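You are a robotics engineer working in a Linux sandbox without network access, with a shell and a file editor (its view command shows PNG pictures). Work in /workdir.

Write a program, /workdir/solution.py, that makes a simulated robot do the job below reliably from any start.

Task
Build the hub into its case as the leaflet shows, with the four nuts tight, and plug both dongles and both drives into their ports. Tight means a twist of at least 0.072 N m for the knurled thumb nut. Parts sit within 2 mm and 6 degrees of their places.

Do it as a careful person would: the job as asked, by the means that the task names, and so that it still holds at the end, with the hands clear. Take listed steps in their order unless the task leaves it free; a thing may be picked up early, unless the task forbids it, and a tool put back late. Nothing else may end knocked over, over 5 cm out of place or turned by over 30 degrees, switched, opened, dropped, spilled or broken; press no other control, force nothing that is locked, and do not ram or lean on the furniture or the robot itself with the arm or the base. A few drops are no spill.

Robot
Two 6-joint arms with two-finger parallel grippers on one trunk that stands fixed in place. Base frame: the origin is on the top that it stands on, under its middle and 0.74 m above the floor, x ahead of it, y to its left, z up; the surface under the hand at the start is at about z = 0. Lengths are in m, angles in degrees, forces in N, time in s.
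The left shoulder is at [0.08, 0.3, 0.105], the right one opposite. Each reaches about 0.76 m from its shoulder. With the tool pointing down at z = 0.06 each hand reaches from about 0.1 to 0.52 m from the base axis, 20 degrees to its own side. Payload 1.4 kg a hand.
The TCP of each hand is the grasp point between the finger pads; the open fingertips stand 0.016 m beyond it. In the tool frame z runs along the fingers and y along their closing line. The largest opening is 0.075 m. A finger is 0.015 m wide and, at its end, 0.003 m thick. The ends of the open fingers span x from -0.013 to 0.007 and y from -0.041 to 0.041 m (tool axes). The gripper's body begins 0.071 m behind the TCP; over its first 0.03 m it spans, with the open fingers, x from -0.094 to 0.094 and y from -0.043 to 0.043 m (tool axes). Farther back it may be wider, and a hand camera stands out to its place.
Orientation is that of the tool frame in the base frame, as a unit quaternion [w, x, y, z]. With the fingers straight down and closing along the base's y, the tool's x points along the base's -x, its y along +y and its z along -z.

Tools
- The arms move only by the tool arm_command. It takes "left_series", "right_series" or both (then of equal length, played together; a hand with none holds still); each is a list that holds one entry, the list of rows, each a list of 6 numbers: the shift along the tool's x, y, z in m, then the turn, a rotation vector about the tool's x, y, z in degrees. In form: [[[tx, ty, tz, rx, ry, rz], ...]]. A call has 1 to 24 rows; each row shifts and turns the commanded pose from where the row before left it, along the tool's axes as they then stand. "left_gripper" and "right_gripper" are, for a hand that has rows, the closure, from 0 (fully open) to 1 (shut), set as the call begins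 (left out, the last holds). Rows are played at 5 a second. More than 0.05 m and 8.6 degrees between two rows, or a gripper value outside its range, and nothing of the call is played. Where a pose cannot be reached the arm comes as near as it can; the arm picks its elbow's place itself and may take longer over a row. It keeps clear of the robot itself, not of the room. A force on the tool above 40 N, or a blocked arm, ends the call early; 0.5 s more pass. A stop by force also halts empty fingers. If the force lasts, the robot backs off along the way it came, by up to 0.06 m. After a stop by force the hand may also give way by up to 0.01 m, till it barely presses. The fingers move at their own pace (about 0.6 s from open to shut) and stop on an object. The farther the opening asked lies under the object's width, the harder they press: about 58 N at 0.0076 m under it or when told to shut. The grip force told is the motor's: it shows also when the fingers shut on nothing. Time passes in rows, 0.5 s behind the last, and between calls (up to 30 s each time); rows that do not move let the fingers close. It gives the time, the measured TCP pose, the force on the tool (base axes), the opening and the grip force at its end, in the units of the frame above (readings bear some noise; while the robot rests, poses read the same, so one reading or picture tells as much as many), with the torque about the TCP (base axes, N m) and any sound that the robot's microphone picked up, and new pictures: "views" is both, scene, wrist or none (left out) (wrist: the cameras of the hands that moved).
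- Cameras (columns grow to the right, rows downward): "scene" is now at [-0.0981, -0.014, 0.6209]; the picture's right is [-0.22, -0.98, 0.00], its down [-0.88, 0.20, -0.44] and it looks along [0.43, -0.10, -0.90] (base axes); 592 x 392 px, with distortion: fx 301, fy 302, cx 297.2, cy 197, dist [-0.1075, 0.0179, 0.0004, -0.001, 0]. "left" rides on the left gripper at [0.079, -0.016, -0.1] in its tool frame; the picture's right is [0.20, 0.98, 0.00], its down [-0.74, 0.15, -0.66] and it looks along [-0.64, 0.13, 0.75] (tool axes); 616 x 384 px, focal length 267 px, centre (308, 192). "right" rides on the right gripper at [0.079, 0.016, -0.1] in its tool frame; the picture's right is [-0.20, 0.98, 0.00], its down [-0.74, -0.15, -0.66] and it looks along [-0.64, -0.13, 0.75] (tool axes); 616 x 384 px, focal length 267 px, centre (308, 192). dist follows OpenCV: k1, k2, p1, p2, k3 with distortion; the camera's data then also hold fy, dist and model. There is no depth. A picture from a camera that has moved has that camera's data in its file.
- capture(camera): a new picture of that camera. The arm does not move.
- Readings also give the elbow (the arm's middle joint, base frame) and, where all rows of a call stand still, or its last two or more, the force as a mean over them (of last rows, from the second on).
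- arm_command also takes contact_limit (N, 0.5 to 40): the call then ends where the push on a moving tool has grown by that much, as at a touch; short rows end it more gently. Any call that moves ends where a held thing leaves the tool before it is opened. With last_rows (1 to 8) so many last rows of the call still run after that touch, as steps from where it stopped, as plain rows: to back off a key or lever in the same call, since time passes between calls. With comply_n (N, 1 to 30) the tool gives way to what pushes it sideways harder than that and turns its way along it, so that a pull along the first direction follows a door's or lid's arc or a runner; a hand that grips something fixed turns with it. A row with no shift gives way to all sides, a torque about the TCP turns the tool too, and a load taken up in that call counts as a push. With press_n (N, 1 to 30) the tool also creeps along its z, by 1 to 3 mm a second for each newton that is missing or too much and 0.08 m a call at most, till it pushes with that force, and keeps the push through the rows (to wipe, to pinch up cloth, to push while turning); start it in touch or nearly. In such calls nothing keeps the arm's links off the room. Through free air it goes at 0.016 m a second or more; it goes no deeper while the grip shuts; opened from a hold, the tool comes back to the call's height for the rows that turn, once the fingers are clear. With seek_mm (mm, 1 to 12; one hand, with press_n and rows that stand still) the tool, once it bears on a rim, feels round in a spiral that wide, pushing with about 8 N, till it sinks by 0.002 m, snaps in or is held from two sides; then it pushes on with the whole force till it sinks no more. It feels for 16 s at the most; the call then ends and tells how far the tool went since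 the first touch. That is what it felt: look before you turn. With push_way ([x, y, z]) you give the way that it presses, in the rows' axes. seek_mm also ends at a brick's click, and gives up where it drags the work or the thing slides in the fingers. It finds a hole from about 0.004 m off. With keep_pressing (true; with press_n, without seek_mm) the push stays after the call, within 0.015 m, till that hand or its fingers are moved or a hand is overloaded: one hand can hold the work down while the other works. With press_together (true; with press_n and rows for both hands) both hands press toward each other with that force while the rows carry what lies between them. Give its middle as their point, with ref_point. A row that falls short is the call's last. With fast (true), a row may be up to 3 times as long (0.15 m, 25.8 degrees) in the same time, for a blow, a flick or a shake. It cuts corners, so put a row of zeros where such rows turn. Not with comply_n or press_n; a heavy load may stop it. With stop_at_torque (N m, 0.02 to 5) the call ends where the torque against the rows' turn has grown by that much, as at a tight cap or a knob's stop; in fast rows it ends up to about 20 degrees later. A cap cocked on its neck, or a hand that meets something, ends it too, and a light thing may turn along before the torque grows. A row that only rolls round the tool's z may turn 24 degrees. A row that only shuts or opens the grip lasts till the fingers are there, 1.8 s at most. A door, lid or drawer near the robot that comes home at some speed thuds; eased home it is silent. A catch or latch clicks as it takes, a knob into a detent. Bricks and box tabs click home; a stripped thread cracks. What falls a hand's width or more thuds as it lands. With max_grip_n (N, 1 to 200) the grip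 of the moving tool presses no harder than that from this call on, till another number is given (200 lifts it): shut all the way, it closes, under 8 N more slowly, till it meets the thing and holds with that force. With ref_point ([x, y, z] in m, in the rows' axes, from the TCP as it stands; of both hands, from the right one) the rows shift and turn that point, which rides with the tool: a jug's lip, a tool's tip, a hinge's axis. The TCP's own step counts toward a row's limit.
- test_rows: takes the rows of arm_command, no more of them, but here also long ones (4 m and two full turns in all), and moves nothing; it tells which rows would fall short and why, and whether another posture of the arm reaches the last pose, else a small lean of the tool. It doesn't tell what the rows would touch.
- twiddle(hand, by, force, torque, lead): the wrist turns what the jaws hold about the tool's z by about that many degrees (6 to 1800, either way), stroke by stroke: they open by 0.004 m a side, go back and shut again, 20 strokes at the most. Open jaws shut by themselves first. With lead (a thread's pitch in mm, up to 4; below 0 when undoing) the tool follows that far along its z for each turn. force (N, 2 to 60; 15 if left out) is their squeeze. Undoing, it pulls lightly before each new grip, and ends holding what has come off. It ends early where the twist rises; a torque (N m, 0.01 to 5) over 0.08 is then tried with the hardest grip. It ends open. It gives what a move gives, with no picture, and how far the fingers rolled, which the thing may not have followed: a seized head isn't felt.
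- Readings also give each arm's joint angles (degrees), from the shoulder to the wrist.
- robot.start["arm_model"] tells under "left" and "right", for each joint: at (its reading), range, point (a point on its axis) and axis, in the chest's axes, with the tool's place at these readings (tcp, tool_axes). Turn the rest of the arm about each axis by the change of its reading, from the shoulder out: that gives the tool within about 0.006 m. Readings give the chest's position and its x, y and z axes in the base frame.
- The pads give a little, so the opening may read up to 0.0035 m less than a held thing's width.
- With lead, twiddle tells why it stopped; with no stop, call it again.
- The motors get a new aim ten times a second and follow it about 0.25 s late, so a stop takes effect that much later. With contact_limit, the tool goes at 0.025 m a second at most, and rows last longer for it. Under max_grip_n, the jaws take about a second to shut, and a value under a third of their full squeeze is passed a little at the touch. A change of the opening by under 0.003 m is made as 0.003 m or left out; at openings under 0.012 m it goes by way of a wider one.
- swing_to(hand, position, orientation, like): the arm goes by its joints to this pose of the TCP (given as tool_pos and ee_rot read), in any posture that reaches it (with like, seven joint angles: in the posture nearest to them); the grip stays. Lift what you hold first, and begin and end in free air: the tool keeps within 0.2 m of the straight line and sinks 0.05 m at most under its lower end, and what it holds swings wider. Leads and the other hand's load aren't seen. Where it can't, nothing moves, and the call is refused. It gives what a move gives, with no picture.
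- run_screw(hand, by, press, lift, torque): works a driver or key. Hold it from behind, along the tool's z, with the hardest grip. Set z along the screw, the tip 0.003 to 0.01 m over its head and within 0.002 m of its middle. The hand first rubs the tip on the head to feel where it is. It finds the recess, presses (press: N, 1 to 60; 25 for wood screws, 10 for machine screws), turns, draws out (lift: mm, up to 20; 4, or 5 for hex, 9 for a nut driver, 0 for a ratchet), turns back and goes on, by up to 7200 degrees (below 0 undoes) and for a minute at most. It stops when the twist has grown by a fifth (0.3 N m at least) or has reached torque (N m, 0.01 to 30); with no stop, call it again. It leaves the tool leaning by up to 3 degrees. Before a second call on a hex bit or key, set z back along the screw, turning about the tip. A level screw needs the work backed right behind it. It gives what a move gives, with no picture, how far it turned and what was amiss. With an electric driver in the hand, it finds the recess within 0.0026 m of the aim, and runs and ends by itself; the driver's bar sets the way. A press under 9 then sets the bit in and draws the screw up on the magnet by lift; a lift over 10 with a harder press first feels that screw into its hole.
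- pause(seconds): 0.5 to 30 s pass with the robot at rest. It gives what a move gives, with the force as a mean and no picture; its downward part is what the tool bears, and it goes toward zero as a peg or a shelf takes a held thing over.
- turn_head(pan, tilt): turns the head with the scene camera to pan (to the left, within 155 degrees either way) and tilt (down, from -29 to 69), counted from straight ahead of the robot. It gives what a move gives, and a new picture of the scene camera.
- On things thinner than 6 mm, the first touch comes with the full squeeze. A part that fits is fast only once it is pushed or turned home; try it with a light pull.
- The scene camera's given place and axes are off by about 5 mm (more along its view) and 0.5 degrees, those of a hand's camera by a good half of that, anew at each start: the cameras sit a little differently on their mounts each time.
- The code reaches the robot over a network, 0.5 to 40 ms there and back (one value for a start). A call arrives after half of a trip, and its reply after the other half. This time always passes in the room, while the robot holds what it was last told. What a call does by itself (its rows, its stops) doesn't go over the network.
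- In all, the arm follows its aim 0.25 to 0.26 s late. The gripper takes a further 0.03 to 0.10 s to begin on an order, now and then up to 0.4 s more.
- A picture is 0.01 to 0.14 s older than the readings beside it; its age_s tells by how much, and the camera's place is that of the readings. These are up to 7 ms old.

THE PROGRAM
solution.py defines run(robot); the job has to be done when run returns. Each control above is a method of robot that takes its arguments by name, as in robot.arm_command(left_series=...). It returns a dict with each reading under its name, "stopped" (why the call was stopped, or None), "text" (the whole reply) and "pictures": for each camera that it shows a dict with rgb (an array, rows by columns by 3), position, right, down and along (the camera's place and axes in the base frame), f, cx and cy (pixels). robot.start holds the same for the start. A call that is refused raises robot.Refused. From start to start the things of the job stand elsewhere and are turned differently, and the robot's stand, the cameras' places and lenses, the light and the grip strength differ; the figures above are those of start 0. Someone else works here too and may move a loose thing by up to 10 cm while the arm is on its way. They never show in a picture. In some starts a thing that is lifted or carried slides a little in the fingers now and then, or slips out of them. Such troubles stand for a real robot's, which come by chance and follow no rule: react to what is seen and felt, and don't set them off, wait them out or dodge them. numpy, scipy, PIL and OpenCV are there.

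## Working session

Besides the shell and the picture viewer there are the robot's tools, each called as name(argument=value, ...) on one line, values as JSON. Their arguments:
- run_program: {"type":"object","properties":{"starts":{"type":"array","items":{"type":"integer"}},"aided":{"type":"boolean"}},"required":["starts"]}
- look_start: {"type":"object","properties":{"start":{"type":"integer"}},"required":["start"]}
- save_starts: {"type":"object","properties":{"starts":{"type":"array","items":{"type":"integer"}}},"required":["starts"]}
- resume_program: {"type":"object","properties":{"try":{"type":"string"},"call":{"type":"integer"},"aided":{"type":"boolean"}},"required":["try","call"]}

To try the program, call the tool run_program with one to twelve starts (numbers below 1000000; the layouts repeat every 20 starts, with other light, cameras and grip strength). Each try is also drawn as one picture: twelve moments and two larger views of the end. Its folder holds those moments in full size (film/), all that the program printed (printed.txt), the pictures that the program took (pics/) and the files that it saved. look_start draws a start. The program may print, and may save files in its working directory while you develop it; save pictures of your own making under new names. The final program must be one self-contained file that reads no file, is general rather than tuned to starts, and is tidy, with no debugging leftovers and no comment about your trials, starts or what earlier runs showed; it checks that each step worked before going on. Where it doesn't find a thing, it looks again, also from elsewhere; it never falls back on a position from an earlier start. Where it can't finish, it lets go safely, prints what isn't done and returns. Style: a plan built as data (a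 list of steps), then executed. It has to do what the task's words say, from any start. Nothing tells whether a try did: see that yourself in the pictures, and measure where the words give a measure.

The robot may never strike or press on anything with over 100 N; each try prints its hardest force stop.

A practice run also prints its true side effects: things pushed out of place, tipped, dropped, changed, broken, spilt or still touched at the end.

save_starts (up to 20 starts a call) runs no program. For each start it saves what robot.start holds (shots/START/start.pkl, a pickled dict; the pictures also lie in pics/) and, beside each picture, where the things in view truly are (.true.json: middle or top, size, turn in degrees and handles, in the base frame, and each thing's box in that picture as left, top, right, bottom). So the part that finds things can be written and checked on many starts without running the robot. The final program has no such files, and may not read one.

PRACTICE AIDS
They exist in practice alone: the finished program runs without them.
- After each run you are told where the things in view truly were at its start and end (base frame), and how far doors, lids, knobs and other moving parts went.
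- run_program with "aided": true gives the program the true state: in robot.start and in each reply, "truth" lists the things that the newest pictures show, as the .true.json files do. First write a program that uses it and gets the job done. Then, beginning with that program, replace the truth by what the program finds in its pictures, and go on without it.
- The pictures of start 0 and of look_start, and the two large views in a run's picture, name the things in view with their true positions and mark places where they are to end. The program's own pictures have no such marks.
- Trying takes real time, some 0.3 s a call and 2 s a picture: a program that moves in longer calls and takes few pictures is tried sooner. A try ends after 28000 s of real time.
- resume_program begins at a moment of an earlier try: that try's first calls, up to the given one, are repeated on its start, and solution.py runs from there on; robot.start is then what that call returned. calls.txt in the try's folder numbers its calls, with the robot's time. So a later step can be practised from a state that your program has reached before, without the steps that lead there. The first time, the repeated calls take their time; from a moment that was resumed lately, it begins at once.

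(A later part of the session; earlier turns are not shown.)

```bash
cd /workdir && ls && wc -l src/*.py && cat src/65_find.py
```

```text
__pycache__
dev
old
pics
runs
shots
solution.py
src
start0
   92 src/00_head.py
   72 src/10_solids.py
  105 src/20_kit.py
  238 src/30_view.py
  314 src/40_arm.py
  202 src/50_bench.py
  170 src/60_moves.py
  167 src/65_find.py
  431 src/70_skills.py
   31 src/90_run.py
 1822 total
# ---------------------------------------------------------------- finding parts

AREA = np.array([(-260, -290), (165, 290)])     # where parts may lie


def along_axes(pose, spread):
    """Deviations along and about the axes in which the pose is given, for a Fit of the thing that has this pose."""
    spread = spread if np.ndim(spread) == 2 else np.diag(spread)
    return np.kron(np.eye(2), pose[:3, :3].T) @ spread[:, spread.any(0)]


def oddness(change):
    """How clearly (0 to 1) a change of tone is more than grain or shadow."""
    scaled = change / (0.08, 0.06, 0.08)
    scaled[..., 0] = np.maximum(scaled[..., 0], -0.3 * scaled[..., 0])
    return np.clip(np.linalg.norm(scaled, axis=-1) - 1, 0, 1)


class Ground:
    """How a picture differs from the bare mat and table, where the known bodies leave these in view."""

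    def __init__(self, view):
        self.view, self.bodies = view, view.bodies + [Body([box((-94, 10), (-50, 50), (-100, -58), BLACK)], held=True)]
        pixels = np.indices(view.size, dtype=float).T
        colours = view.cast(self.bodies, pixels[::2, ::2].reshape(-1, 2))[1].reshape(pixels[::2, ::2].shape[:2] + (3,))
        places, tones = view.on_level(pixels, 0)[..., :2], tone(view.rgb)
        within = np.all((places > AREA[0]) & (places < AREA[1]), axis=-1)
        self.bare, self.change, self.open = np.zeros_like(tones), np.zeros_like(tones), np.zeros(within.shape, np.float32)
        for colour in (GREEN, TABLE):
            mask = cv2.resize(np.uint8(np.all(colours == colour, axis=-1)), tuple(view.size), interpolation=cv2.INTER_NEAREST)
            mask = within & (cv2.erode(mask, np.ones((3, 3))) > 0)
            if mask.sum() > 500:
                self.bare[mask], self.change[mask], self.open[mask] = tone(colour), tones[mask] - np.median(tones[mask], axis=0), 1
        # Shade is the median brightness nearby; covered pixels vote for black and white in turn, which cancels out.
        votes = np.where(self.open, np.clip(128 + 80 * self.change[..., 0], 0, 255), pixels.sum(-1) % 2 * 255)
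        self.change[..., 0] -= self.open * (cv2.medianBlur(np.uint8(votes), 41) - 128.0) / 80

    def shows(self, colour, bare, change):
        return 2 / (2 + (bare + change - tone(colour)) ** 2 @ TONE_TRUST) * oddness(change)

    def suspects(self, kind):
        """Places with a patch of about this kind's size and, for the small round ones, its colour; the largest first."""
        patches = np.uint8((self.shows(kind.colour, self.bare, self.change) if kind.is_round else oddness(self.change)) > 0.5)
        _, labels, _, middles = cv2.connectedComponentsWithStats(cv2.dilate(patches, np.ones((3, 3))))
        places = self.view.on_level(middles, ground_at(self.view.on_level(middles, MAT))[:, None] + kind.heights[0])
        areas = np.bincount(labels.ravel(), patches.ravel()) * self.pixel_area(places)
        return [places[k] for k in np.argsort(-areas) if 0.2 < areas[k] / kind.radius ** 2 < 4]

    def pixel_area(self, places):
        seen = apply(inv(self.view.pose), places)
        return seen[..., 2] ** 3 / np.linalg.norm(seen, axis=-1) / self.view.focal.prod()

    def likeness(self, part, offsets):
        """For each offset of the part, the area (mm2) over which the picture shows it, less that which speaks against it."""
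        view, kind = self.view, part.kind
        middles = view.pixels(apply(inv(view.pose), part.pose[:3, 3] + np.vstack([np.zeros(3), offsets])))
        area = self.pixel_area(part.pose[:3, 3])
        step = (kind.radius + 4) / 14 / np.sqrt(area)
        pixels = middles[0] + step * np.transpose(grid(*[np.arange(-16, 17)] * 2))
        _, colours, owners = view.cast([part] + self.bodies, pixels)
        spots, covered = pixels + (middles[1:] - middles[0])[:, None], owners == 0
        bare, change = view.sample(spots, self.bare), view.sample(spots, self.change)
        shown = self.shows(np.where(covered[:, None], colours, kind.colour), bare, change)
        missing = oddness(tone(colours) - bare) * (1 - oddness(change))
        gains = np.where(covered, shown - missing, -shown * (shown > 0.5))
        return (gains * (view.sample(spots, self.open) == 1) * view.inside(spots)).sum(1) * step ** 2 * area


def locate(view, part, spread, looks=None):
    """Corrects where a part lies, within deviations along and about the world's axes, in the best of its looks; gives the fit."""
    spread = np.multiply(spread, (1, 1, 1, 1, 1, not (part.kind.is_round and abs(part.pose[2, 2]) > 0.9)))
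    bodies, usual, fits = view.bodies + [part] * (part not in view.bodies), part.solids, []
    for part.solids in [usual] + [solids for solids in looks or [] if solids is not usual]:
        fits.append(Fit(view, bodies, [part], {part: along_axes(part.pose, spread)}, search=(2, 1), spacing=1.5))
        fits[-1].undo()
    fit, part.solids = max(fits, key=lambda fit: fit.share), usual
    fit.put(fit.values * fit.holds)
    return fit


def lies_as_known(view, part):
    """Corrects where a part lies, and tells whether the picture bears that out. A nut might also lie the other way round."""
    fits = []
    for part.pose in part.pose @ spin(x=[180, 0] if part.kind is NUT else [0]):
        fits.append(locate(view, part, (3, 3, 0, 0, 0, 9), [part.kind.dim]))
    return len(fits[-1].good) <= 15 or fits[-1].holds and fits[-1].share > fits[0].share - 0.1


def square(reach, count=13):
    return triple(*grid(*[np.linspace(-reach, reach, count)] * 2), 0)


def guesses(kind, place):
    """The poses in which a part may rest near the place, on the table, the mat or a stand, each with the offsets that it may have."""
    at_edge = np.ptp(ground_at(place + square(12))) > 0
    spots = place + (square(12, 25) if at_edge and kind.is_round else square(max(6, kind.radius / 2)))
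    for ground in np.unique(ground_at(spots)):
        some = spots[ground_at(spots) == ground]
        middle = some[np.linalg.norm(some - some.mean(0), axis=1).argmin()]
        for rest, height in zip(kind.rests, kind.heights):
            for yaw in [0] if kind.is_round and rest % 180 == 0 else YAWS[:12] if kind.flips else YAWS:
                yield shift(*middle[:2], ground + height) @ spin(z=yaw) @ spin(x=rest), some - middle
    for other, pose in STANDS + SPARE_STANDS:
        if other is kind and np.linalg.norm(pose[:2, 3] - place[:2]) < 30 + kind.radius / 2:
            yield pose, square(4)


def identify(views, kind, place):
    """The part of this kind that rests near the place as the views show it, if there is one."""
    grounds, best, merit = [Ground(view) for view in views], None, 0.55
    for pose, offsets in guesses(kind, place):
        scores = np.mean([ground.likeness(Part(kind, pose), offsets) for ground in grounds], 0) / kind.radius ** 2
        if scores.max() > -0.3:
            part = Part(kind, frame(pos=offsets[scores.argmax()]) @ pose)
            share = np.mean([locate(view, part, (1, 1, 0, 0, 0, 5)).share for view in views])
            if share + 0.3 * scores.max() > merit:
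                best, merit = part, share + 0.3 * scores.max()
    say('   identify', kind.name, place, merit, *([lean_of(best.pose), best.pose[:3, 3], heading(best.pose[:3, 0])] if best else []))
    return best


class Finder(Bench):
    """Keeps track of the loose parts, and looks for those that are missing."""

    def __init__(self, robot):
        super().__init__(robot)
        self.missing = [(kind, None) for kind in 4 * (LONG, NUT)]   # with the place where each was last known to be

    def lose(self, part, place):
        self.loose = [other for other in self.loose if other is not part]
        self.missing.append((part.kind, place))

    def search(self):
        """Looks over the bench till all missing parts are found, first where they were last."""
        spots = triple(*grid(*(np.arange(low, high, 20) for low, high in (AREA + ((40, 20), (0, 0))).T)), MAT)
        interest = 1 + sum(30 * np.exp(-(np.linalg.norm(spots - place, axis=1) / 90) ** 2) for _, place in self.missing if place is not None)
        checked = []
        for view in self.tour(spots, interest * np.ones(len(spots)), 22 if self.missing else 0, lowest=75):
            ground = Ground(view)
            for kind in dict(self.missing):
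                for place in ground.suspects(kind):
                    known = [part.pose[:3, 3] for part in self.loose if part.kind is kind] + checked
                    near = np.linalg.norm(place - view.pose[:3, 3]) < 320
                    if near and kind in dict(self.missing) and all(np.linalg.norm(place - other) > 9 for other in known):
                        checked.append(place)
                        self.inspect(kind, place)
            if not self.missing:
                return

    def inspect(self, kind, place):
        """Takes a close look from three sides at what may be a missing part."""
        views = list(itertools.islice((view for view in self.tour(place[None], np.ones(1), 6) if view.placed), 3))
        part = identify(views, kind, place) if len(views) > 1 else None
        if part and Terrain(self.loose + [self.case], 2).room(part.pose, np.zeros((1, 3))) > 0:
            self.loose.append(part)
            del self.missing[[missed for missed, _ in self.missing].index(kind)]

    def find(self, kind):
        """The loose parts of this kind, those that stand upright first."""
        if not any(part.kind is kind for part in self.loose):
            self.search()
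        parts = [part for part in self.loose if part.kind is kind]
        if not parts:
            raise Trouble(f'the {kind.name} is not to be found')
        return sorted(parts, key=lambda part: tumbles(part.pose))
```

```bash
cd /workdir && cat src/20_kit.py && cat dev/build.sh && cat dev/v.py
```

```text
# ---------------------------------------------------------------- the kit

GREEN, WOOD, TABLE, WHITE = (88, 128, 100), (140, 105, 65), (165, 155, 138), (165, 165, 158)
BLACK, AMBER, STEEL, GLASS = (44, 44, 48), (165, 124, 45), (160, 160, 160), (78, 112, 132)
RED, BLUE, BRASS, IVORY = (158, 66, 55), (48, 82, 140), (170, 130, 45), (225, 222, 205)
QUADRANTS = list(itertools.product(SIGNS, SIGNS))
BOARD = np.array([150.0, 220.0])    # half its size
MAT = 10.2                          # height of its top
CASE = shift(-10, 0, 31.5)          # the middle of the case bottom's top face, in its nest
POSTS = [(23.4 * a, 23.4 * b) for a, b in QUADRANTS]
POST_TIP = 28.5                     # over the case bottom


class Kind:
    """A sort of part: its shape about the point where it is gripped, and how it may be gripped.

    `widths` are its sizes along the axes on which the fingers may close. The fingertips go `depth` under that point,
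    and the jaws are told to close to `squeeze` under its width. `rests` are the leans of its z axis at which it stays.
    Some of its `core` has to come between the fingers.
    """

    def __init__(self, name, colour, solids, widths, depth, squeeze, rests=(0,)):
        self.name, self.colour, self.widths, self.depth, self.squeeze = name, colour, widths, depth, squeeze
        self.solids = self.dim = self.shaded = self.lying = solids  # as it looks upright, under the hand, in it, and on its side
        self.points = np.vstack([solid.dotted(5) for solid in solids] + [solid.points for solid in solids])
        self.radius, self.core = np.linalg.norm(self.points, axis=1).max(), self.points
        self.rests, self.heights = np.array(rests), -apply(spin(x=rests), self.points)[..., 2].min(1)
        self.is_round, self.flips, self.front = len(rests) > 1, len(rests) == 2, None


def tube(name, length, sections, dark, light, depth, squeeze, rests):
    """A round part with a bore, from sections of (radius, bottom, top)."""
    def solids(side, end):
        return ([prism(ring(radius), low, high, side, top=end, bottom=end) for radius, low, high in sections]
                + [prism(ring(1.5, count=12), -length / 2 - 0.05, length / 2 + 0.05, np.multiply(end, 0.35))])
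    kind = Kind(name, light, solids(dark, light), {0: 2 * sections[0][0], 2: length}, depth, squeeze, rests)
    kind.dim, kind.shaded, kind.lying = solids(dark, dark), solids(dark, np.multiply(light, 0.45)), solids(light, dark)
    kind.core = np.outer(np.linspace(-length / 2, length / 2, 13), UP)
    return kind


def plug(name, length, width, colour):
    """A USB plug along x with a label on its back, gripped 8 mm from its rear end."""
    front = length - 8
    solids = [soft_box((-8, front), (-width / 2, width / 2), (-3.5, 3.5), 1.5, colour),
              box((-4, -0.6), (-2.6, 2.6), (3.45, 3.55), STEEL), box((front, front + 12), (-6, 6), (2.05, 2.25), STEEL),
              box((front, front + 11.9), (-5.9, 5.9), (-2.25, 2.05), STEEL, sharp=False)]
    kind = Kind(name, colour, solids, {1: width}, 3.5, 9)
    kind.front = front
    return kind


SHORT = tube('short spacer', 8, [(3.75, -4, 4)], (112, 46, 38), RED, 2.0, 5, (0, 90))
LONG = tube('long spacer', 12, [(3.75, -6, 6)], (140, 143, 125), IVORY, 0.0, 5, (0, 90))
NUT = tube('nut', 9, [(6, -1.5, 4.5), (4, -4.5, -1.5)], (120, 95, 28), BRASS, 2.0, 4, (0, 56.3, 90, 180))
HUB = Kind('hub', AMBER,
           [prism(rounded(27, 2.5), -0.8, 0.8, AMBER), box((-27, -18), (-4, 4), (0.8, 4.8), AMBER, top=STEEL, sharp=False),
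            box((-20, 20), (-12, 12), (0.8, 6), AMBER, sharp=False)]
           + [box((11.85 * a - 6.8, 11.85 * a + 6.8), (13 * b, 27 * b), (0.8, 6.5), AMBER, top=STEEL) for a, b in QUADRANTS],
           {0: 54, 1: 54}, 4.5, 4)
COVER = Kind('cover', GLASS, [prism(rounded(29, 3), -1.5, 1.5, GLASS)], {0: 58, 1: 58}, 4.5, 4)
DONGLE = plug('dongle', 20, 14.8, BLACK)
RED_DRIVE = plug('red drive', 44, 15.9, RED)
BLUE_DRIVE = plug('blue drive', 44, 15.9, BLUE)

# The parts for which the board has a stand, and how they lie there.
PEGS = list(itertools.product((-115, -72), (-141, -105, 105, 141)))
STANDS = ([(SHORT, shift(x, y, 19)) for x, y in PEGS[:4]]
          + [(HUB, shift(0, 135, 24.8)), (COVER, shift(0, -135, 25.5))]
          + [(kind, shift(82 - kind.front, y, 22.5))
             for kind, y in ((DONGLE, 110), (DONGLE, -110), (BLUE_DRIVE, 155), (RED_DRIVE, -155))])
SPARE_STANDS = [(LONG, shift(x, y, 21)) for x, y in PEGS[4:]]


class Part(Body):
    def __init__(self, kind, pose):
        super().__init__(kind.lying if abs(pose[2, 2]) < 0.3 else kind.solids, pose)
        self.kind = kind

    def hold(self, pose):
        self.pose, self.held, self.solids = pose, True, self.kind.shaded


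def make_board():
    """The board with its nest, pegs and stands; first the slab, whose edge is bevelled."""
    slab = [(a * (BOARD[0] - inset), b * (BOARD[1] - inset), z) for a, b in QUADRANTS for inset, z in ((2.5, MAT - 0.05), (0, 7), (0, 0))]
    solids = [Solid(slab, WOOD, sharp=False), box((-147.5, 147.5), (-217.4, 217.4), (MAT - 0.05, MAT), GREEN),
              box((-45.8, 25.8), (-35.8, 35.8), (MAT, 25.9), WHITE),
              box((-16.7, 16.7), (118.3, 151.7), (MAT, 24), WHITE), box((-16.7, 16.7), (-151, -119), (MAT, 24), WHITE)]
    for a, b in QUADRANTS:
        solids.append(box((-10 + 18.3 * a, -10 + 35.8 * a), (31.6 * b, 35.8 * b), (25.9, 29.8), WHITE))
        solids.append(box((-10 + 31.6 * a, -10 + 35.8 * a), (18.3 * b, 31.3 * b), (25.9, 29.8), WHITE))
    for x, y in PEGS:
        solids += [prism(ring(3.3, x, y, 16), MAT, 15, WHITE), prism(ring(1.5, x, y, 8), 15, 19, WHITE, sharp=False)]
    for b in SIGNS:
        solids += [box((x, 80.8), (b * y - 4.9, b * y + 4.9), (MAT, 19), WHITE) for x, y in ((39.2, 155), (63.4, 110))]
    return Body(solids)


def make_case():
    posts = [Solid([(*point, z) for radius, z in ((1.5, 0), (1.5, POST_TIP - 2), (0.5, POST_TIP)) for point in ring(radius, x, y, 12)],
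                   (130, 135, 130), sharp=False) for x, y in POSTS]
    return Body([prism(rounded(31, 3), -5.5, 0, BLACK)] + posts, CASE)


#!/bin/bash
# dev/build.sh [final | extra dev files ...]
cd /workdir
if [ "$1" = final ]; then cat src/*.py | grep -v '^ *say(' > solution.py; else cat src/*.py <(echo; echo) dev/harness.py "$@" > solution.py; fi
python -m py_compile solution.py && wc -l solution.py
"""v.py half scale cols run:start:note[n],note.. ...   zoomed overlays round the fingertips (n: no overlay; b: both)"""
exec(open('/workdir/dev/fake.py').read())
def note_view(log,n):
    w=loads(n['state']); arm=[a for a in w.arms if a.side==n['side']][0]
    v=View(pic(log[n['call']][2]['pictures'][n['side']]),n['pose'],n['mount']); v.bodies=w.bodies(arm); return w,arm,v
if __name__=='__main__':
    half,scale,cols=int(sys.argv[1]),float(sys.argv[2]),int(sys.argv[3]); ims=[]; labels=[]
    for arg in sys.argv[4:]:
        r,s,ns=arg.split(':'); log,notes=load(int(r),int(s))
        for a in ns.split(','):
            n=notes[int(a.rstrip('nb'))]; w,arm,v=note_view(log,n)
            for B in [None] if a.endswith('n') else [None,v.bodies] if a.endswith('b') else [v.bodies]:
                ims.append(zoom(v,apply(v.pose@inv(v.mount),TIP+(-8,0,6)),half,scale,B) if half else overlay(v,B,scale=scale)); labels.append(f'{s}:{a}')
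    sheet(ims,cols,'/tmp/s.png',labels=labels)
```

```bash
cd /workdir && cat src/70_skills.py
```

```text
# ---------------------------------------------------------------- handling parts


class Handler(Finder):
    """Takes parts, carries them and lays them down."""

    def check_load(self, arm, view, touching=None):
        """Corrects how the part sits in the jaws. Along `touching` (world axes) its place is known from a touch."""
        part, spreads = arm.load, [np.diag([0.4, 0.15, 0.4, 0, 1, 0]), np.diag([2, 0.2, 2, 0, 6, 0])]
        if touching is not None:
            way = touching @ arm.pose[:3, :3]
            for spread in spreads:
                spread[:3, 0], spread[:3, 2] = 3 * spread[0, 0] * unit(np.cross((0, 1, 0), way)), 0.2 * way
        fits = []
        for spread in spreads:
            fits.append(Fit(view, view.bodies, [part], {part: along_axes(part.pose, spread)}, search=(1.5, 1), spacing=1.5))
            fits[-1].undo()
        fit = fits[int(fits[1].share > fits[0].share + 0.15)]
        fit.put(fit.values * (fit.share > 0.3))
        return fit

    def pick(self, move):
        arm, part = move.arm, move.part
        rise = apply(part.pose, part.kind.points)[:, 2].max() - lowest(part.pose @ move.grasp, FINGER_POINTS) + 3
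        self.travel(arm, arm.eased(shift(z=[rise + 5]) @ part.pose @ move.grasp)[0], width=move.width + 2 * GAP)
        if not lies_as_known(self.look(arm), part):
            self.lose(part, part.pose[:3, 3])
            raise Trouble(f'the {part.kind.name} is not where it was')
        goal, as_it_lay = part.pose @ move.grasp, Part(part.kind, part.pose)
        arm.settle(arm.eased(shift(z=[rise]) @ goal)[0], within=1.5)
        if not arm.settle(goal, within=1.0):
            raise Trouble(f'the hand does not get down to the {part.kind.name}')
        arm.grip(move.width - part.kind.squeeze)
        if arm.squeeze < 4 or not move.width - 4.5 < arm.width < np.ptp(apply(inv(move.grasp), part.kind.points)[:, 1]) + 1:
            self.lose(part, part.pose[:3, 3])
            raise Trouble(f'the jaws did not close on the {part.kind.name}')
        self.loose.remove(part)
        part.hold(inv(move.grasp))
        arm.load = part
        # Pressed on its support, the part is at a known height, and so one picture tells how it sits in the jaws.
        arm.press(shift(z=-1) @ goal, -2.5 * UP)
        view = self.look(arm, strained=True)
        part.pose = twist(twist_of(arm.mount @ inv(view.pose) @ goal) * (1, 0, 1, 0, 1, 0)) @ part.pose
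        self.check_load(arm, view, touching=UP)
        say('   sits', (part.pose - inv(move.grasp))[:3, 3], 'miss', arm.miss(goal), 'reach', np.linalg.norm((goal[:3, 3] - arm.foot)[:2]))
        if np.linalg.norm((part.pose - inv(move.grasp))[:3, 3]) > 4 or is_pegged(as_it_lay) and not self.pull_off(arm, goal):
            arm.press(shift(z=-1) @ goal, 0 * UP)
            self.loose.append(as_it_lay)
            self.let_go(arm)
            raise Trouble(f'the {part.kind.name} is not well taken')
        arm.push = 0 * UP
        arm.follow(arm.eased(shift(z=[7.5, 16]) @ goal), pace=4)

    def pull_off(self, arm, goal):
        """Pulls at a spacer on its peg, too lightly to lift the board, and twists one that binds. Tells whether it came off."""
        low, miss, arm.push = arm.pose, np.zeros(3), 3 * UP
        for angle in (0, 0, 0, 20, -25, 30, -20, 25, -30):
            further = frame(pos=miss * (2, 2, -1) + 2 * UP) @ goal
            arm.follow(arm.eased(further @ spin(z=[angle, -angle, 0] if angle else [0, 0])), pace=2.5)
            miss = np.r_[arm.miss(goal)[:2], arm.miss(low)[2]]
            say('   pulled', angle, miss, arm.force)
            if miss[2] < -4.5:
                return True
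        return False

    def let_go(self, arm):
        arm.load = None
        arm.grip(arm.width + 2 * GAP)

    def rise(self, arm):
        arm.follow(arm.eased(shift(z=[7, 14, 20]) @ arm.pose), pace=7)

    def put_down(self, move):
        arm, kind = move.arm, move.part.kind
        goal = move.goal @ move.grasp
        self.travel(arm, arm.eased(shift(z=[10]) @ goal)[0])
        self.check_load(arm, self.look(arm))
        under = min(lowest(goal @ arm.load.pose, kind.points), lowest(goal, FINGER_POINTS))
        arm.settle(shift(z=MAT + 4 - under) @ goal, within=2)
        arm.follow([shift(z=MAT - 1.5 - under) @ goal] * 2, pace=2)
        self.loose.append(at_rest(kind, arm.pose @ arm.load.pose))
        self.let_go(arm)
        self.rise(arm)

    def free_spots(self, part):
        """Places on the mat with room for the fingers; first those that both arms reach well."""
        spots = triple(*grid(np.arange(-125, 126, 25), np.arange(-200, 201, 25), MAT))
        spots = spots[np.all(np.abs(spots[:, :2]) < BOARD - 0.6 * part.kind.radius - 15, axis=1)]
        spots = spots[self.terrain(22, without=part).room(frame(pos=spots), np.zeros((1, 3))) > -1]
        return spots[np.argsort(np.max([np.linalg.norm(spots - arm.foot, axis=1) for arm in self.arms], 0))][:40:2]

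    def lay_aside(self, part, picks):
        """The move that lays a part on the mat in one of these grasps."""
        planner = Planner(self, part)
        for spot in self.free_spots(part) if picks else []:
            for move in planner.to_ground(part, spot, picks):
                return move
        raise Trouble(f'no hand can move the {part.kind.name}')

    def dislodge(self, part):
        """Gets a part out of a corner in which no proper grasp fits, and looks how it has come to lie."""
        try:
            move = self.lay_aside(part, list(Planner(self, part).picks(part, CRAMPED)))
        except Trouble:
            self.lose(part, part.pose[:3, 3])
            raise
        self.pick(move)
        self.put_down(move)
        self.lose(self.loose[-1], move.goal[:3, 3])
        self.search()

    def fetch(self, kind, seat, way, back, liking):
        """Takes a part of this kind in a grasp that suits its seat, by way of the mat if there is none as it lies."""
        seating = CASE @ seat, back * way, liking
        for _ in range(6):
            parts = self.find(kind)
            move = best_of(Planner(self, part).to_seat(part, *seating) for part in parts)
            if move:
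                self.pick(move)
                move.way = way
                return move
            moves = (Planner(self, part).stopover(part, self.free_spots(part), *seating) for part in parts)
            move = next(filter(None, moves), None)
            if move:
                self.pick(move)
                self.put_down(move)
            else:
                self.dislodge(parts[0])
        raise Trouble(f'the {kind.name} does not come to lie so that it can be taken')

    def clear_hands(self):
        """Takes the hands off whatever they touch; what they still hold is laid on the mat."""
        for arm in self.arms:
            if arm.has_lost_load:
                self.lose(arm.load, apply(arm.pose, TIP))
                arm.load = None
        for arm in sorted(self.arms, key=lambda arm: arm.load is None):
            if not arm.parked:
                arm.press(arm.pose, 0 * UP)
                if arm.load and arm.load.kind.front:
                    # A plug is drawn back first; if it stays in its port, it is left there.
                    clear = frame(pos=-14 * (arm.pose @ arm.load.pose)[:3, 0]) @ arm.pose
                    arm.follow([clear] * 2, pace=3)
                    if np.linalg.norm(arm.miss(clear)) > 9:
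                        arm.load = None
                if not arm.load and arm.squeeze > 4 and arm.width > 2:
                    self.let_go(arm)
                self.rise(arm)
        for arm in self.arms:
            if arm.load:
                self.put_down(self.lay_aside(arm.load, [(arm, arm.width, inv(arm.load.pose)[None], np.zeros(1))]))


# ---------------------------------------------------------------- fitting parts

# How far beside the aim each further peck goes: across the jaws' closing line, and along it.
PECKS = np.vstack([np.zeros((3, 2)), ring(1.05, count=6)[[0, 3, 1, 4, 2, 5]], (0, 0), ring(2, count=10)[[0, 5, 1, 6, 4, 9, 2, 7, 3, 8]]])
STROKE = -7.5 * np.arange(30)   # the turns that a nut goes through in one grip
CONE = 1.8                      # how far a nut sinks on a post's tip before it is turned
RUB = 15                        # how far a nut is turned while it is rubbed toward its post
PITCH, TURNS = 0.5, 9           # a nut's thread, and the turns within which it must get tight
TWIST = 0.1                     # N m; a nut is turned till it has twice taken that much more than when it ran free
SOCKET = 9.5                    # how far a plug goes in
# The rising pushes (N) on a plug, each with how far it is past the port's rim by then if it is in line.
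PUSHES = [(4, 0.5), (7, 1.2), (10, 1.9), (12.5, 2.6), (15, 3.9)]
BRACE = 18                      # N with which the other hand holds the board down during the harder ones
ATTEMPTS = 7


def outward(tools):
    """Merit of tool poses whose camera looks away from the case's middle, and so sees the held part against the mat."""
    return 3 * np.minimum((unit(tools[:, :2, 3] - CASE[:2, 3]) * -tools[:, :2, 0]).sum(1), 0.5)


def mouth_of(kind, seat):
    """How high over its seat a part meets the tips of the posts."""
    return POST_TIP - seat[2, 3] + kind.heights[0]


def sweep(arm, poses):
    """Through how many of the poses in a row the arm can go."""
    return np.minimum.accumulate(arm.leeway(poses).min(1) > 0).sum()


class Worker(Handler):
    """Puts parts in their places."""

    def __init__(self, robot):
        super().__init__(robot)
        self.threaded, self.twists = None, []   # the move of a nut that is on its post, and its twist every 30 degrees
        self.rim = 0.0                          # the least depth at which the plug in hand has been stopped

    def seat_of(self, move, back=0.0):
        return self.case.pose @ inv(CASE) @ frame(pos=np.multiply.outer(back, move.way)) @ move.goal

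    def aim(self, move, back):
        """The tool's pose that holds the part that far back from its seat."""
        return self.seat_of(move, back) @ inv(move.part.pose)

    def line_ups(self, move, mouth):
        """Lines the part up where it begins to enter, `mouth` back from its seat, again and again with small side steps."""
        arm = move.arm
        self.travel(arm, arm.eased(self.aim(move, [mouth + 9]))[0])
        for across, along in PECKS[:7] if move.part.kind.is_round else PECKS:
            arm.follow([self.aim(move, mouth + 5)], pace=3)
            view = self.look(arm)
            if not view.placed:
                raise Trouble('the case is not where it was')
            self.check_load(arm, view)
            jaws = arm.pose[:3, 1]
            aside = frame(pos=along * jaws + across * np.cross(move.way, jaws))
            arm.approach(aside @ self.aim(move, mouth + 3), 5 * move.way)
            say('   peck', across, along)
            yield aside
        raise Trouble(f'the {move.part.kind.name} does not go in')

    def off_post(self, move, mouth, view):
        """How far a round part that bears on a post's tip is off that post. The touch also tells how it sits in the jaws."""
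        part, tool = move.part, view.pose @ inv(move.arm.mount)
        part.pose = inv(tool) @ shift(z=(self.seat_of(move, mouth - 0.3) - tool @ part.pose)[2, 3]) @ tool @ part.pose
        self.check_load(move.arm, view, touching=UP)
        return (self.seat_of(move) - tool @ part.pose)[:3, 3] * (1, 1, 0)

    def slip_on(self, move, mouth):
        """Pecks at the posts with a spacer or a plate till it goes on."""
        arm, is_round = move.arm, move.part.kind.is_round
        for aside in self.line_ups(move, mouth):
            for further in (0, 5):
                arm.follow([aside @ self.aim(move, max(mouth - 9, -2) - further)] * 2, pace=1.5)
                miss = arm.miss(self.aim(move, mouth))
                say('   pecked', miss, arm.force)
                if miss[2] > min(5.5, mouth - 2) and np.linalg.norm(miss[:2]) < 2.5:
                    return
                if not is_round or not 2.5 < miss[2] < 5.5:
                    break
            if miss[2] < 5 and is_round:
                view = self.look(arm, strained=True)
                self.check_load(arm, view)
                self.off_post(move, mouth, view)

    def set_on(self, move, mouth):
        """Sets a nut on its post till a picture shows it there. One that is a little off is rubbed toward the post
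        rather than lifted, since its thread may catch at any time and would take the case along."""
        arm, nut = move.arm, move.part
        for aside in self.line_ups(move, mouth):
            for rubs, within in enumerate((0.9, 1.0, 1.1, 1.5)):
                nut.pose = nut.pose @ spin(z=RUB * (rubs > 0))
                arm.follow([aside @ self.aim(move, mouth - (4 if rubs else 6))] * 2, pace=1.5)
                say('   pecked', rubs, arm.miss(self.aim(move, mouth)), arm.force)
                if arm.miss(self.aim(move, mouth))[2] > 5:
                    break
                view = self.look(arm, strained=True)
                self.check_load(arm, view)
                tool = view.pose @ inv(arm.mount)
                placed = tool @ nut.pose
                off = (self.seat_of(move, mouth - CONE) - placed)[:3, 3]
                say('   blocked', off, np.linalg.norm(np.cross(unit((placed - view.pose)[:3, 3]), off)))
                if np.linalg.norm(np.cross(unit((placed - view.pose)[:3, 3]), off)) < within:
                    nut.pose = inv(tool) @ frame(pos=off) @ placed
                    return
                off = self.off_post(move, mouth, view)
                say('   off post', off)
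                if np.linalg.norm(off) > 3.8:
                    break
                aside = frame(pos=(1.5 + 0.6 * rubs) * unit(off))
            nut.pose = nut.pose @ spin(z=-RUB * rubs)

    def stack(self, kind, seat):
        """Slips a spacer or a plate over the posts and down to its seat."""
        mouth = mouth_of(kind, seat)
        move = self.fetch(kind, seat, UP, mouth + 4, lambda arm, tools: kind.is_round * outward(tools) - 0.08 * np.abs(tilt_of(tools) - 12))
        self.slip_on(move, mouth)
        move.arm.follow([self.aim(move, -0.5)] * 2, pace=3)
        say('   down', move.arm.miss(self.aim(move, 0)), move.arm.force)
        self.let_go(move.arm)

    def stroke(self, move, height, hold):
        """Turns the nut as far as the wrist allows or till it is tight, opens the jaws, and tells whether it is tight."""
        arm, twists = move.arm, self.twists
        poses = self.seat_of(move, height) @ spin(z=STROKE) @ hold
        for last in range(4, max(sweep(arm, poses) - 1, 5), 4):
            arm.follow(poses[last - 3:last + 1])
            twists.append(arm.twisting)
            if len(twists) > 20 and sorted(twists[-4:])[-2] > np.median(twists) + TWIST:
                say('   tight', np.median(twists), np.array(twists[-9:]) - np.median(twists), len(twists))
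                self.let_go(arm)
                return True
        self.let_go(arm)
        arm.follow(shift(z=1) @ poses[last::-1])
        return False

    def screw(self, kind, seat):
        """Sets a nut on its post and turns it down, stroke by stroke, till the twist has risen enough."""
        def liking(arm, tools):
            roll = arm.sign * arm.joints_for(tools)[:, 5]
            turned = CASE @ seat @ spin(z=-3 * RUB - 30) @ inv(CASE @ seat) @ tools
            fine = (np.abs(tilt_of(tools)) < 6) & (roll > 45) & (arm.leeway(turned).min(1) > 0)
            return np.where(fine, -np.abs(tilt_of(tools)) - 0.05 * np.abs(roll - 100), -np.inf)

        mouth = mouth_of(kind, seat)
        if not self.threaded:
            move = self.fetch(kind, seat, UP, mouth + 2, liking)
            self.set_on(move, mouth)
            self.threaded, self.twists, move.arm.load = move, [], None
            self.stroke(move, mouth - CONE - 2, inv(move.part.pose))
        move, arm, enough = self.threaded, self.threaded.arm, len(self.twists) + 12 * TURNS
        nut = Part(kind, self.seat_of(move, mouth))
        holds = inv(nut.pose) @ grasps(nut, *grid(YAWS, (0, 2.5, 5)))
        hold = max(holds, key=lambda hold: sweep(arm, nut.pose @ spin(z=STROKE) @ hold) - abs(tilt_of(hold)))
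        say('   hold', sweep(arm, nut.pose @ spin(z=STROKE) @ hold), tilt_of(hold), len(self.twists))
        over = arm.eased(self.seat_of(move, [mouth + 10]) @ hold)[0]
        self.travel(arm, over, width=move.width + 2 * GAP)
        arm.settle(over, within=1.5)
        while len(self.twists) < enough:
            height = max(mouth - CONE - PITCH * len(self.twists) / 12, 0.3)
            self.look(arm)
            if not arm.settle(self.seat_of(move, height) @ hold, within=1.2):
                raise Trouble('the hand does not get down to the nut')
            arm.grip(move.width - 9)
            if arm.width < move.width - 4:
                self.threaded = None
                self.lose(move.part, CASE[:3, 3])
                raise Trouble('the nut has fallen off its post')
            if self.stroke(move, height, hold):
                self.threaded = None
                return
        raise Trouble('the nut does not get tight')

    def brace(self, arm):
        """Presses the board down near the edge on the arm's own side, so that a push does not slide it."""
        x, y, yaws, tilts = grid(np.arange(-120, 121, 30), (170, 200), (-30, 0, 30), (0, 15))
        tools = shift(x, y * arm.sign, MAT) @ attitude(yaws, tilts) @ frame(pos=-TIP)
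        merits = Planner(self, None).rate(arm, shift(z=2) @ tools, 20) + 0.05 * y - 0.01 * np.abs(x)
        arm.parked, goal = False, tools[merits.argmax()]
        self.fly(arm, shift(z=15) @ goal, width=0)
        arm.follow([shift(z=-2) @ goal] * 2, pace=2.5)
        arm.press(goal, -BRACE * UP)

    def push_home(self, move, aside):
        """Pushes a plug ever harder while it gives, till it snaps home. A share of the push goes down, so that the case does not tip."""
        arm, mouth = move.arm, self.aim(move, SOCKET)
        arm.follow([aside @ self.aim(move, SOCKET - 3)] * 2, pace=1.5)
        depth = arm.miss(mouth) @ move.way
        for force, least in PUSHES:
            if force > 8 and not arm.mate.push.any():
                self.brace(arm.mate)
            arm.press(aside @ self.aim(move, max(SOCKET - depth - 2, 2)), -force * (move.way + 0.17 * UP))
            depth = arm.miss(mouth) @ move.way
            say('    push', force, depth)
            self.rim = np.clip(depth, -1.5, self.rim)
            if 'snap' in arm.heard or depth < self.rim + least or np.linalg.norm(arm.miss(mouth) - depth * move.way) > 3.2:
                break
        say('   pushed', depth, twist_of(inv(self.seat_of(move, SOCKET)) @ arm.pose @ move.part.pose), arm.heard)

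    def draw_back(self, move):
        """Takes a plug that has not snapped home straight out of the port again."""
        arm, clear = move.arm, self.aim(move, SOCKET + 3)
        for pull in (0, 3):
            if arm.miss(clear) @ move.way > 2:
                arm.press(frame(pos=move.way * (arm.miss(clear) @ move.way)) @ arm.pose, pull * move.way)
        arm.relax()

    def plug_in(self, kind, seat):
        """Pushes a plug into its port with the hand on that side, while the other one holds the board."""
        def liking(arm, tools):
            return -0.03 * np.abs(tilt_of(tools) - 25) - (0 if arm.sign * seat[1, 3] > 0 else np.inf)

        move = self.fetch(kind, seat, -seat[:3, 0], SOCKET + 9, liking)
        arm, self.rim = move.arm, 0.3
        arm.heard = arm.mate.heard = ''
        for aside in self.line_ups(move, SOCKET):
            with contextlib.suppress(Trouble):
                self.push_home(move, aside)
            for each in (arm, arm.mate):
                each.unsettle(1.0 * (not arm.mate.parked))
                each.relax()
            if 'snap' in arm.heard + arm.mate.heard:
                break
            self.draw_back(move)
        arm.load = None

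    def confirm(self, kind, seat):
        """Tells by pictures whether a part is at its seat; if so, it counts to the case from then on."""
        place = (CASE @ seat)[:3, 3]
        nearest = min(self.arms, key=lambda arm: np.linalg.norm(apply(arm.pose, TIP) - place))
        for view in itertools.chain([self.look(nearest)], self.tour(place[None], np.ones(1), 4)):
            part = Part(kind, self.case.pose @ seat)
            fit = locate(view, part, (0.3, 2, 0.5, 0, 0, 0) if kind.front else (0.4, 0.4, 2, 0, 0, 1), [kind.dim])
            off = np.linalg.norm((part.pose - self.case.pose @ seat)[:3, 3])
            say('   confirm', fit.share, len(fit.good), (part.pose - self.case.pose @ seat)[:3, 3])
            if fit.holds and off < 2:
                self.case.solids = self.case.solids + [solid.moved(seat) for solid in kind.solids]
                return True
        self.lose(part, place)
        return False

    def carry_out(self, skill, kind, seat):
        """Does one step of the plan, and begins again from where things are if something goes wrong."""
        self.failed, fitted, trouble = [], False, None
        for _ in range(ATTEMPTS):
            try:
                if trouble and not fitted:
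                    self.clear_hands()
                    self.search()
                if not fitted:
                    getattr(self, skill)(kind, seat)
                    fitted = True
                self.clear_hands()
                if self.confirm(kind, seat):
                    return
                fitted, trouble = False, Trouble(f'the {kind.name} is not at its seat')
            except Trouble as latest:
                trouble = latest
                self.failed.append(self.attempted)
            say('RETRY', trouble)
        raise trouble

    def prepare(self):
        for arm in self.arms:
            self.get_bearings(arm)
        self.search()

    def finish(self):
        """Leaves the hands empty and clear of the work, as far as they can move."""
        for action in [self.clear_hands] + [functools.partial(self.park, arm) for arm in self.arms]:
            try:
                action()
            except Exception as trouble:
                print(f'While clearing the hands: {trouble}.')
```

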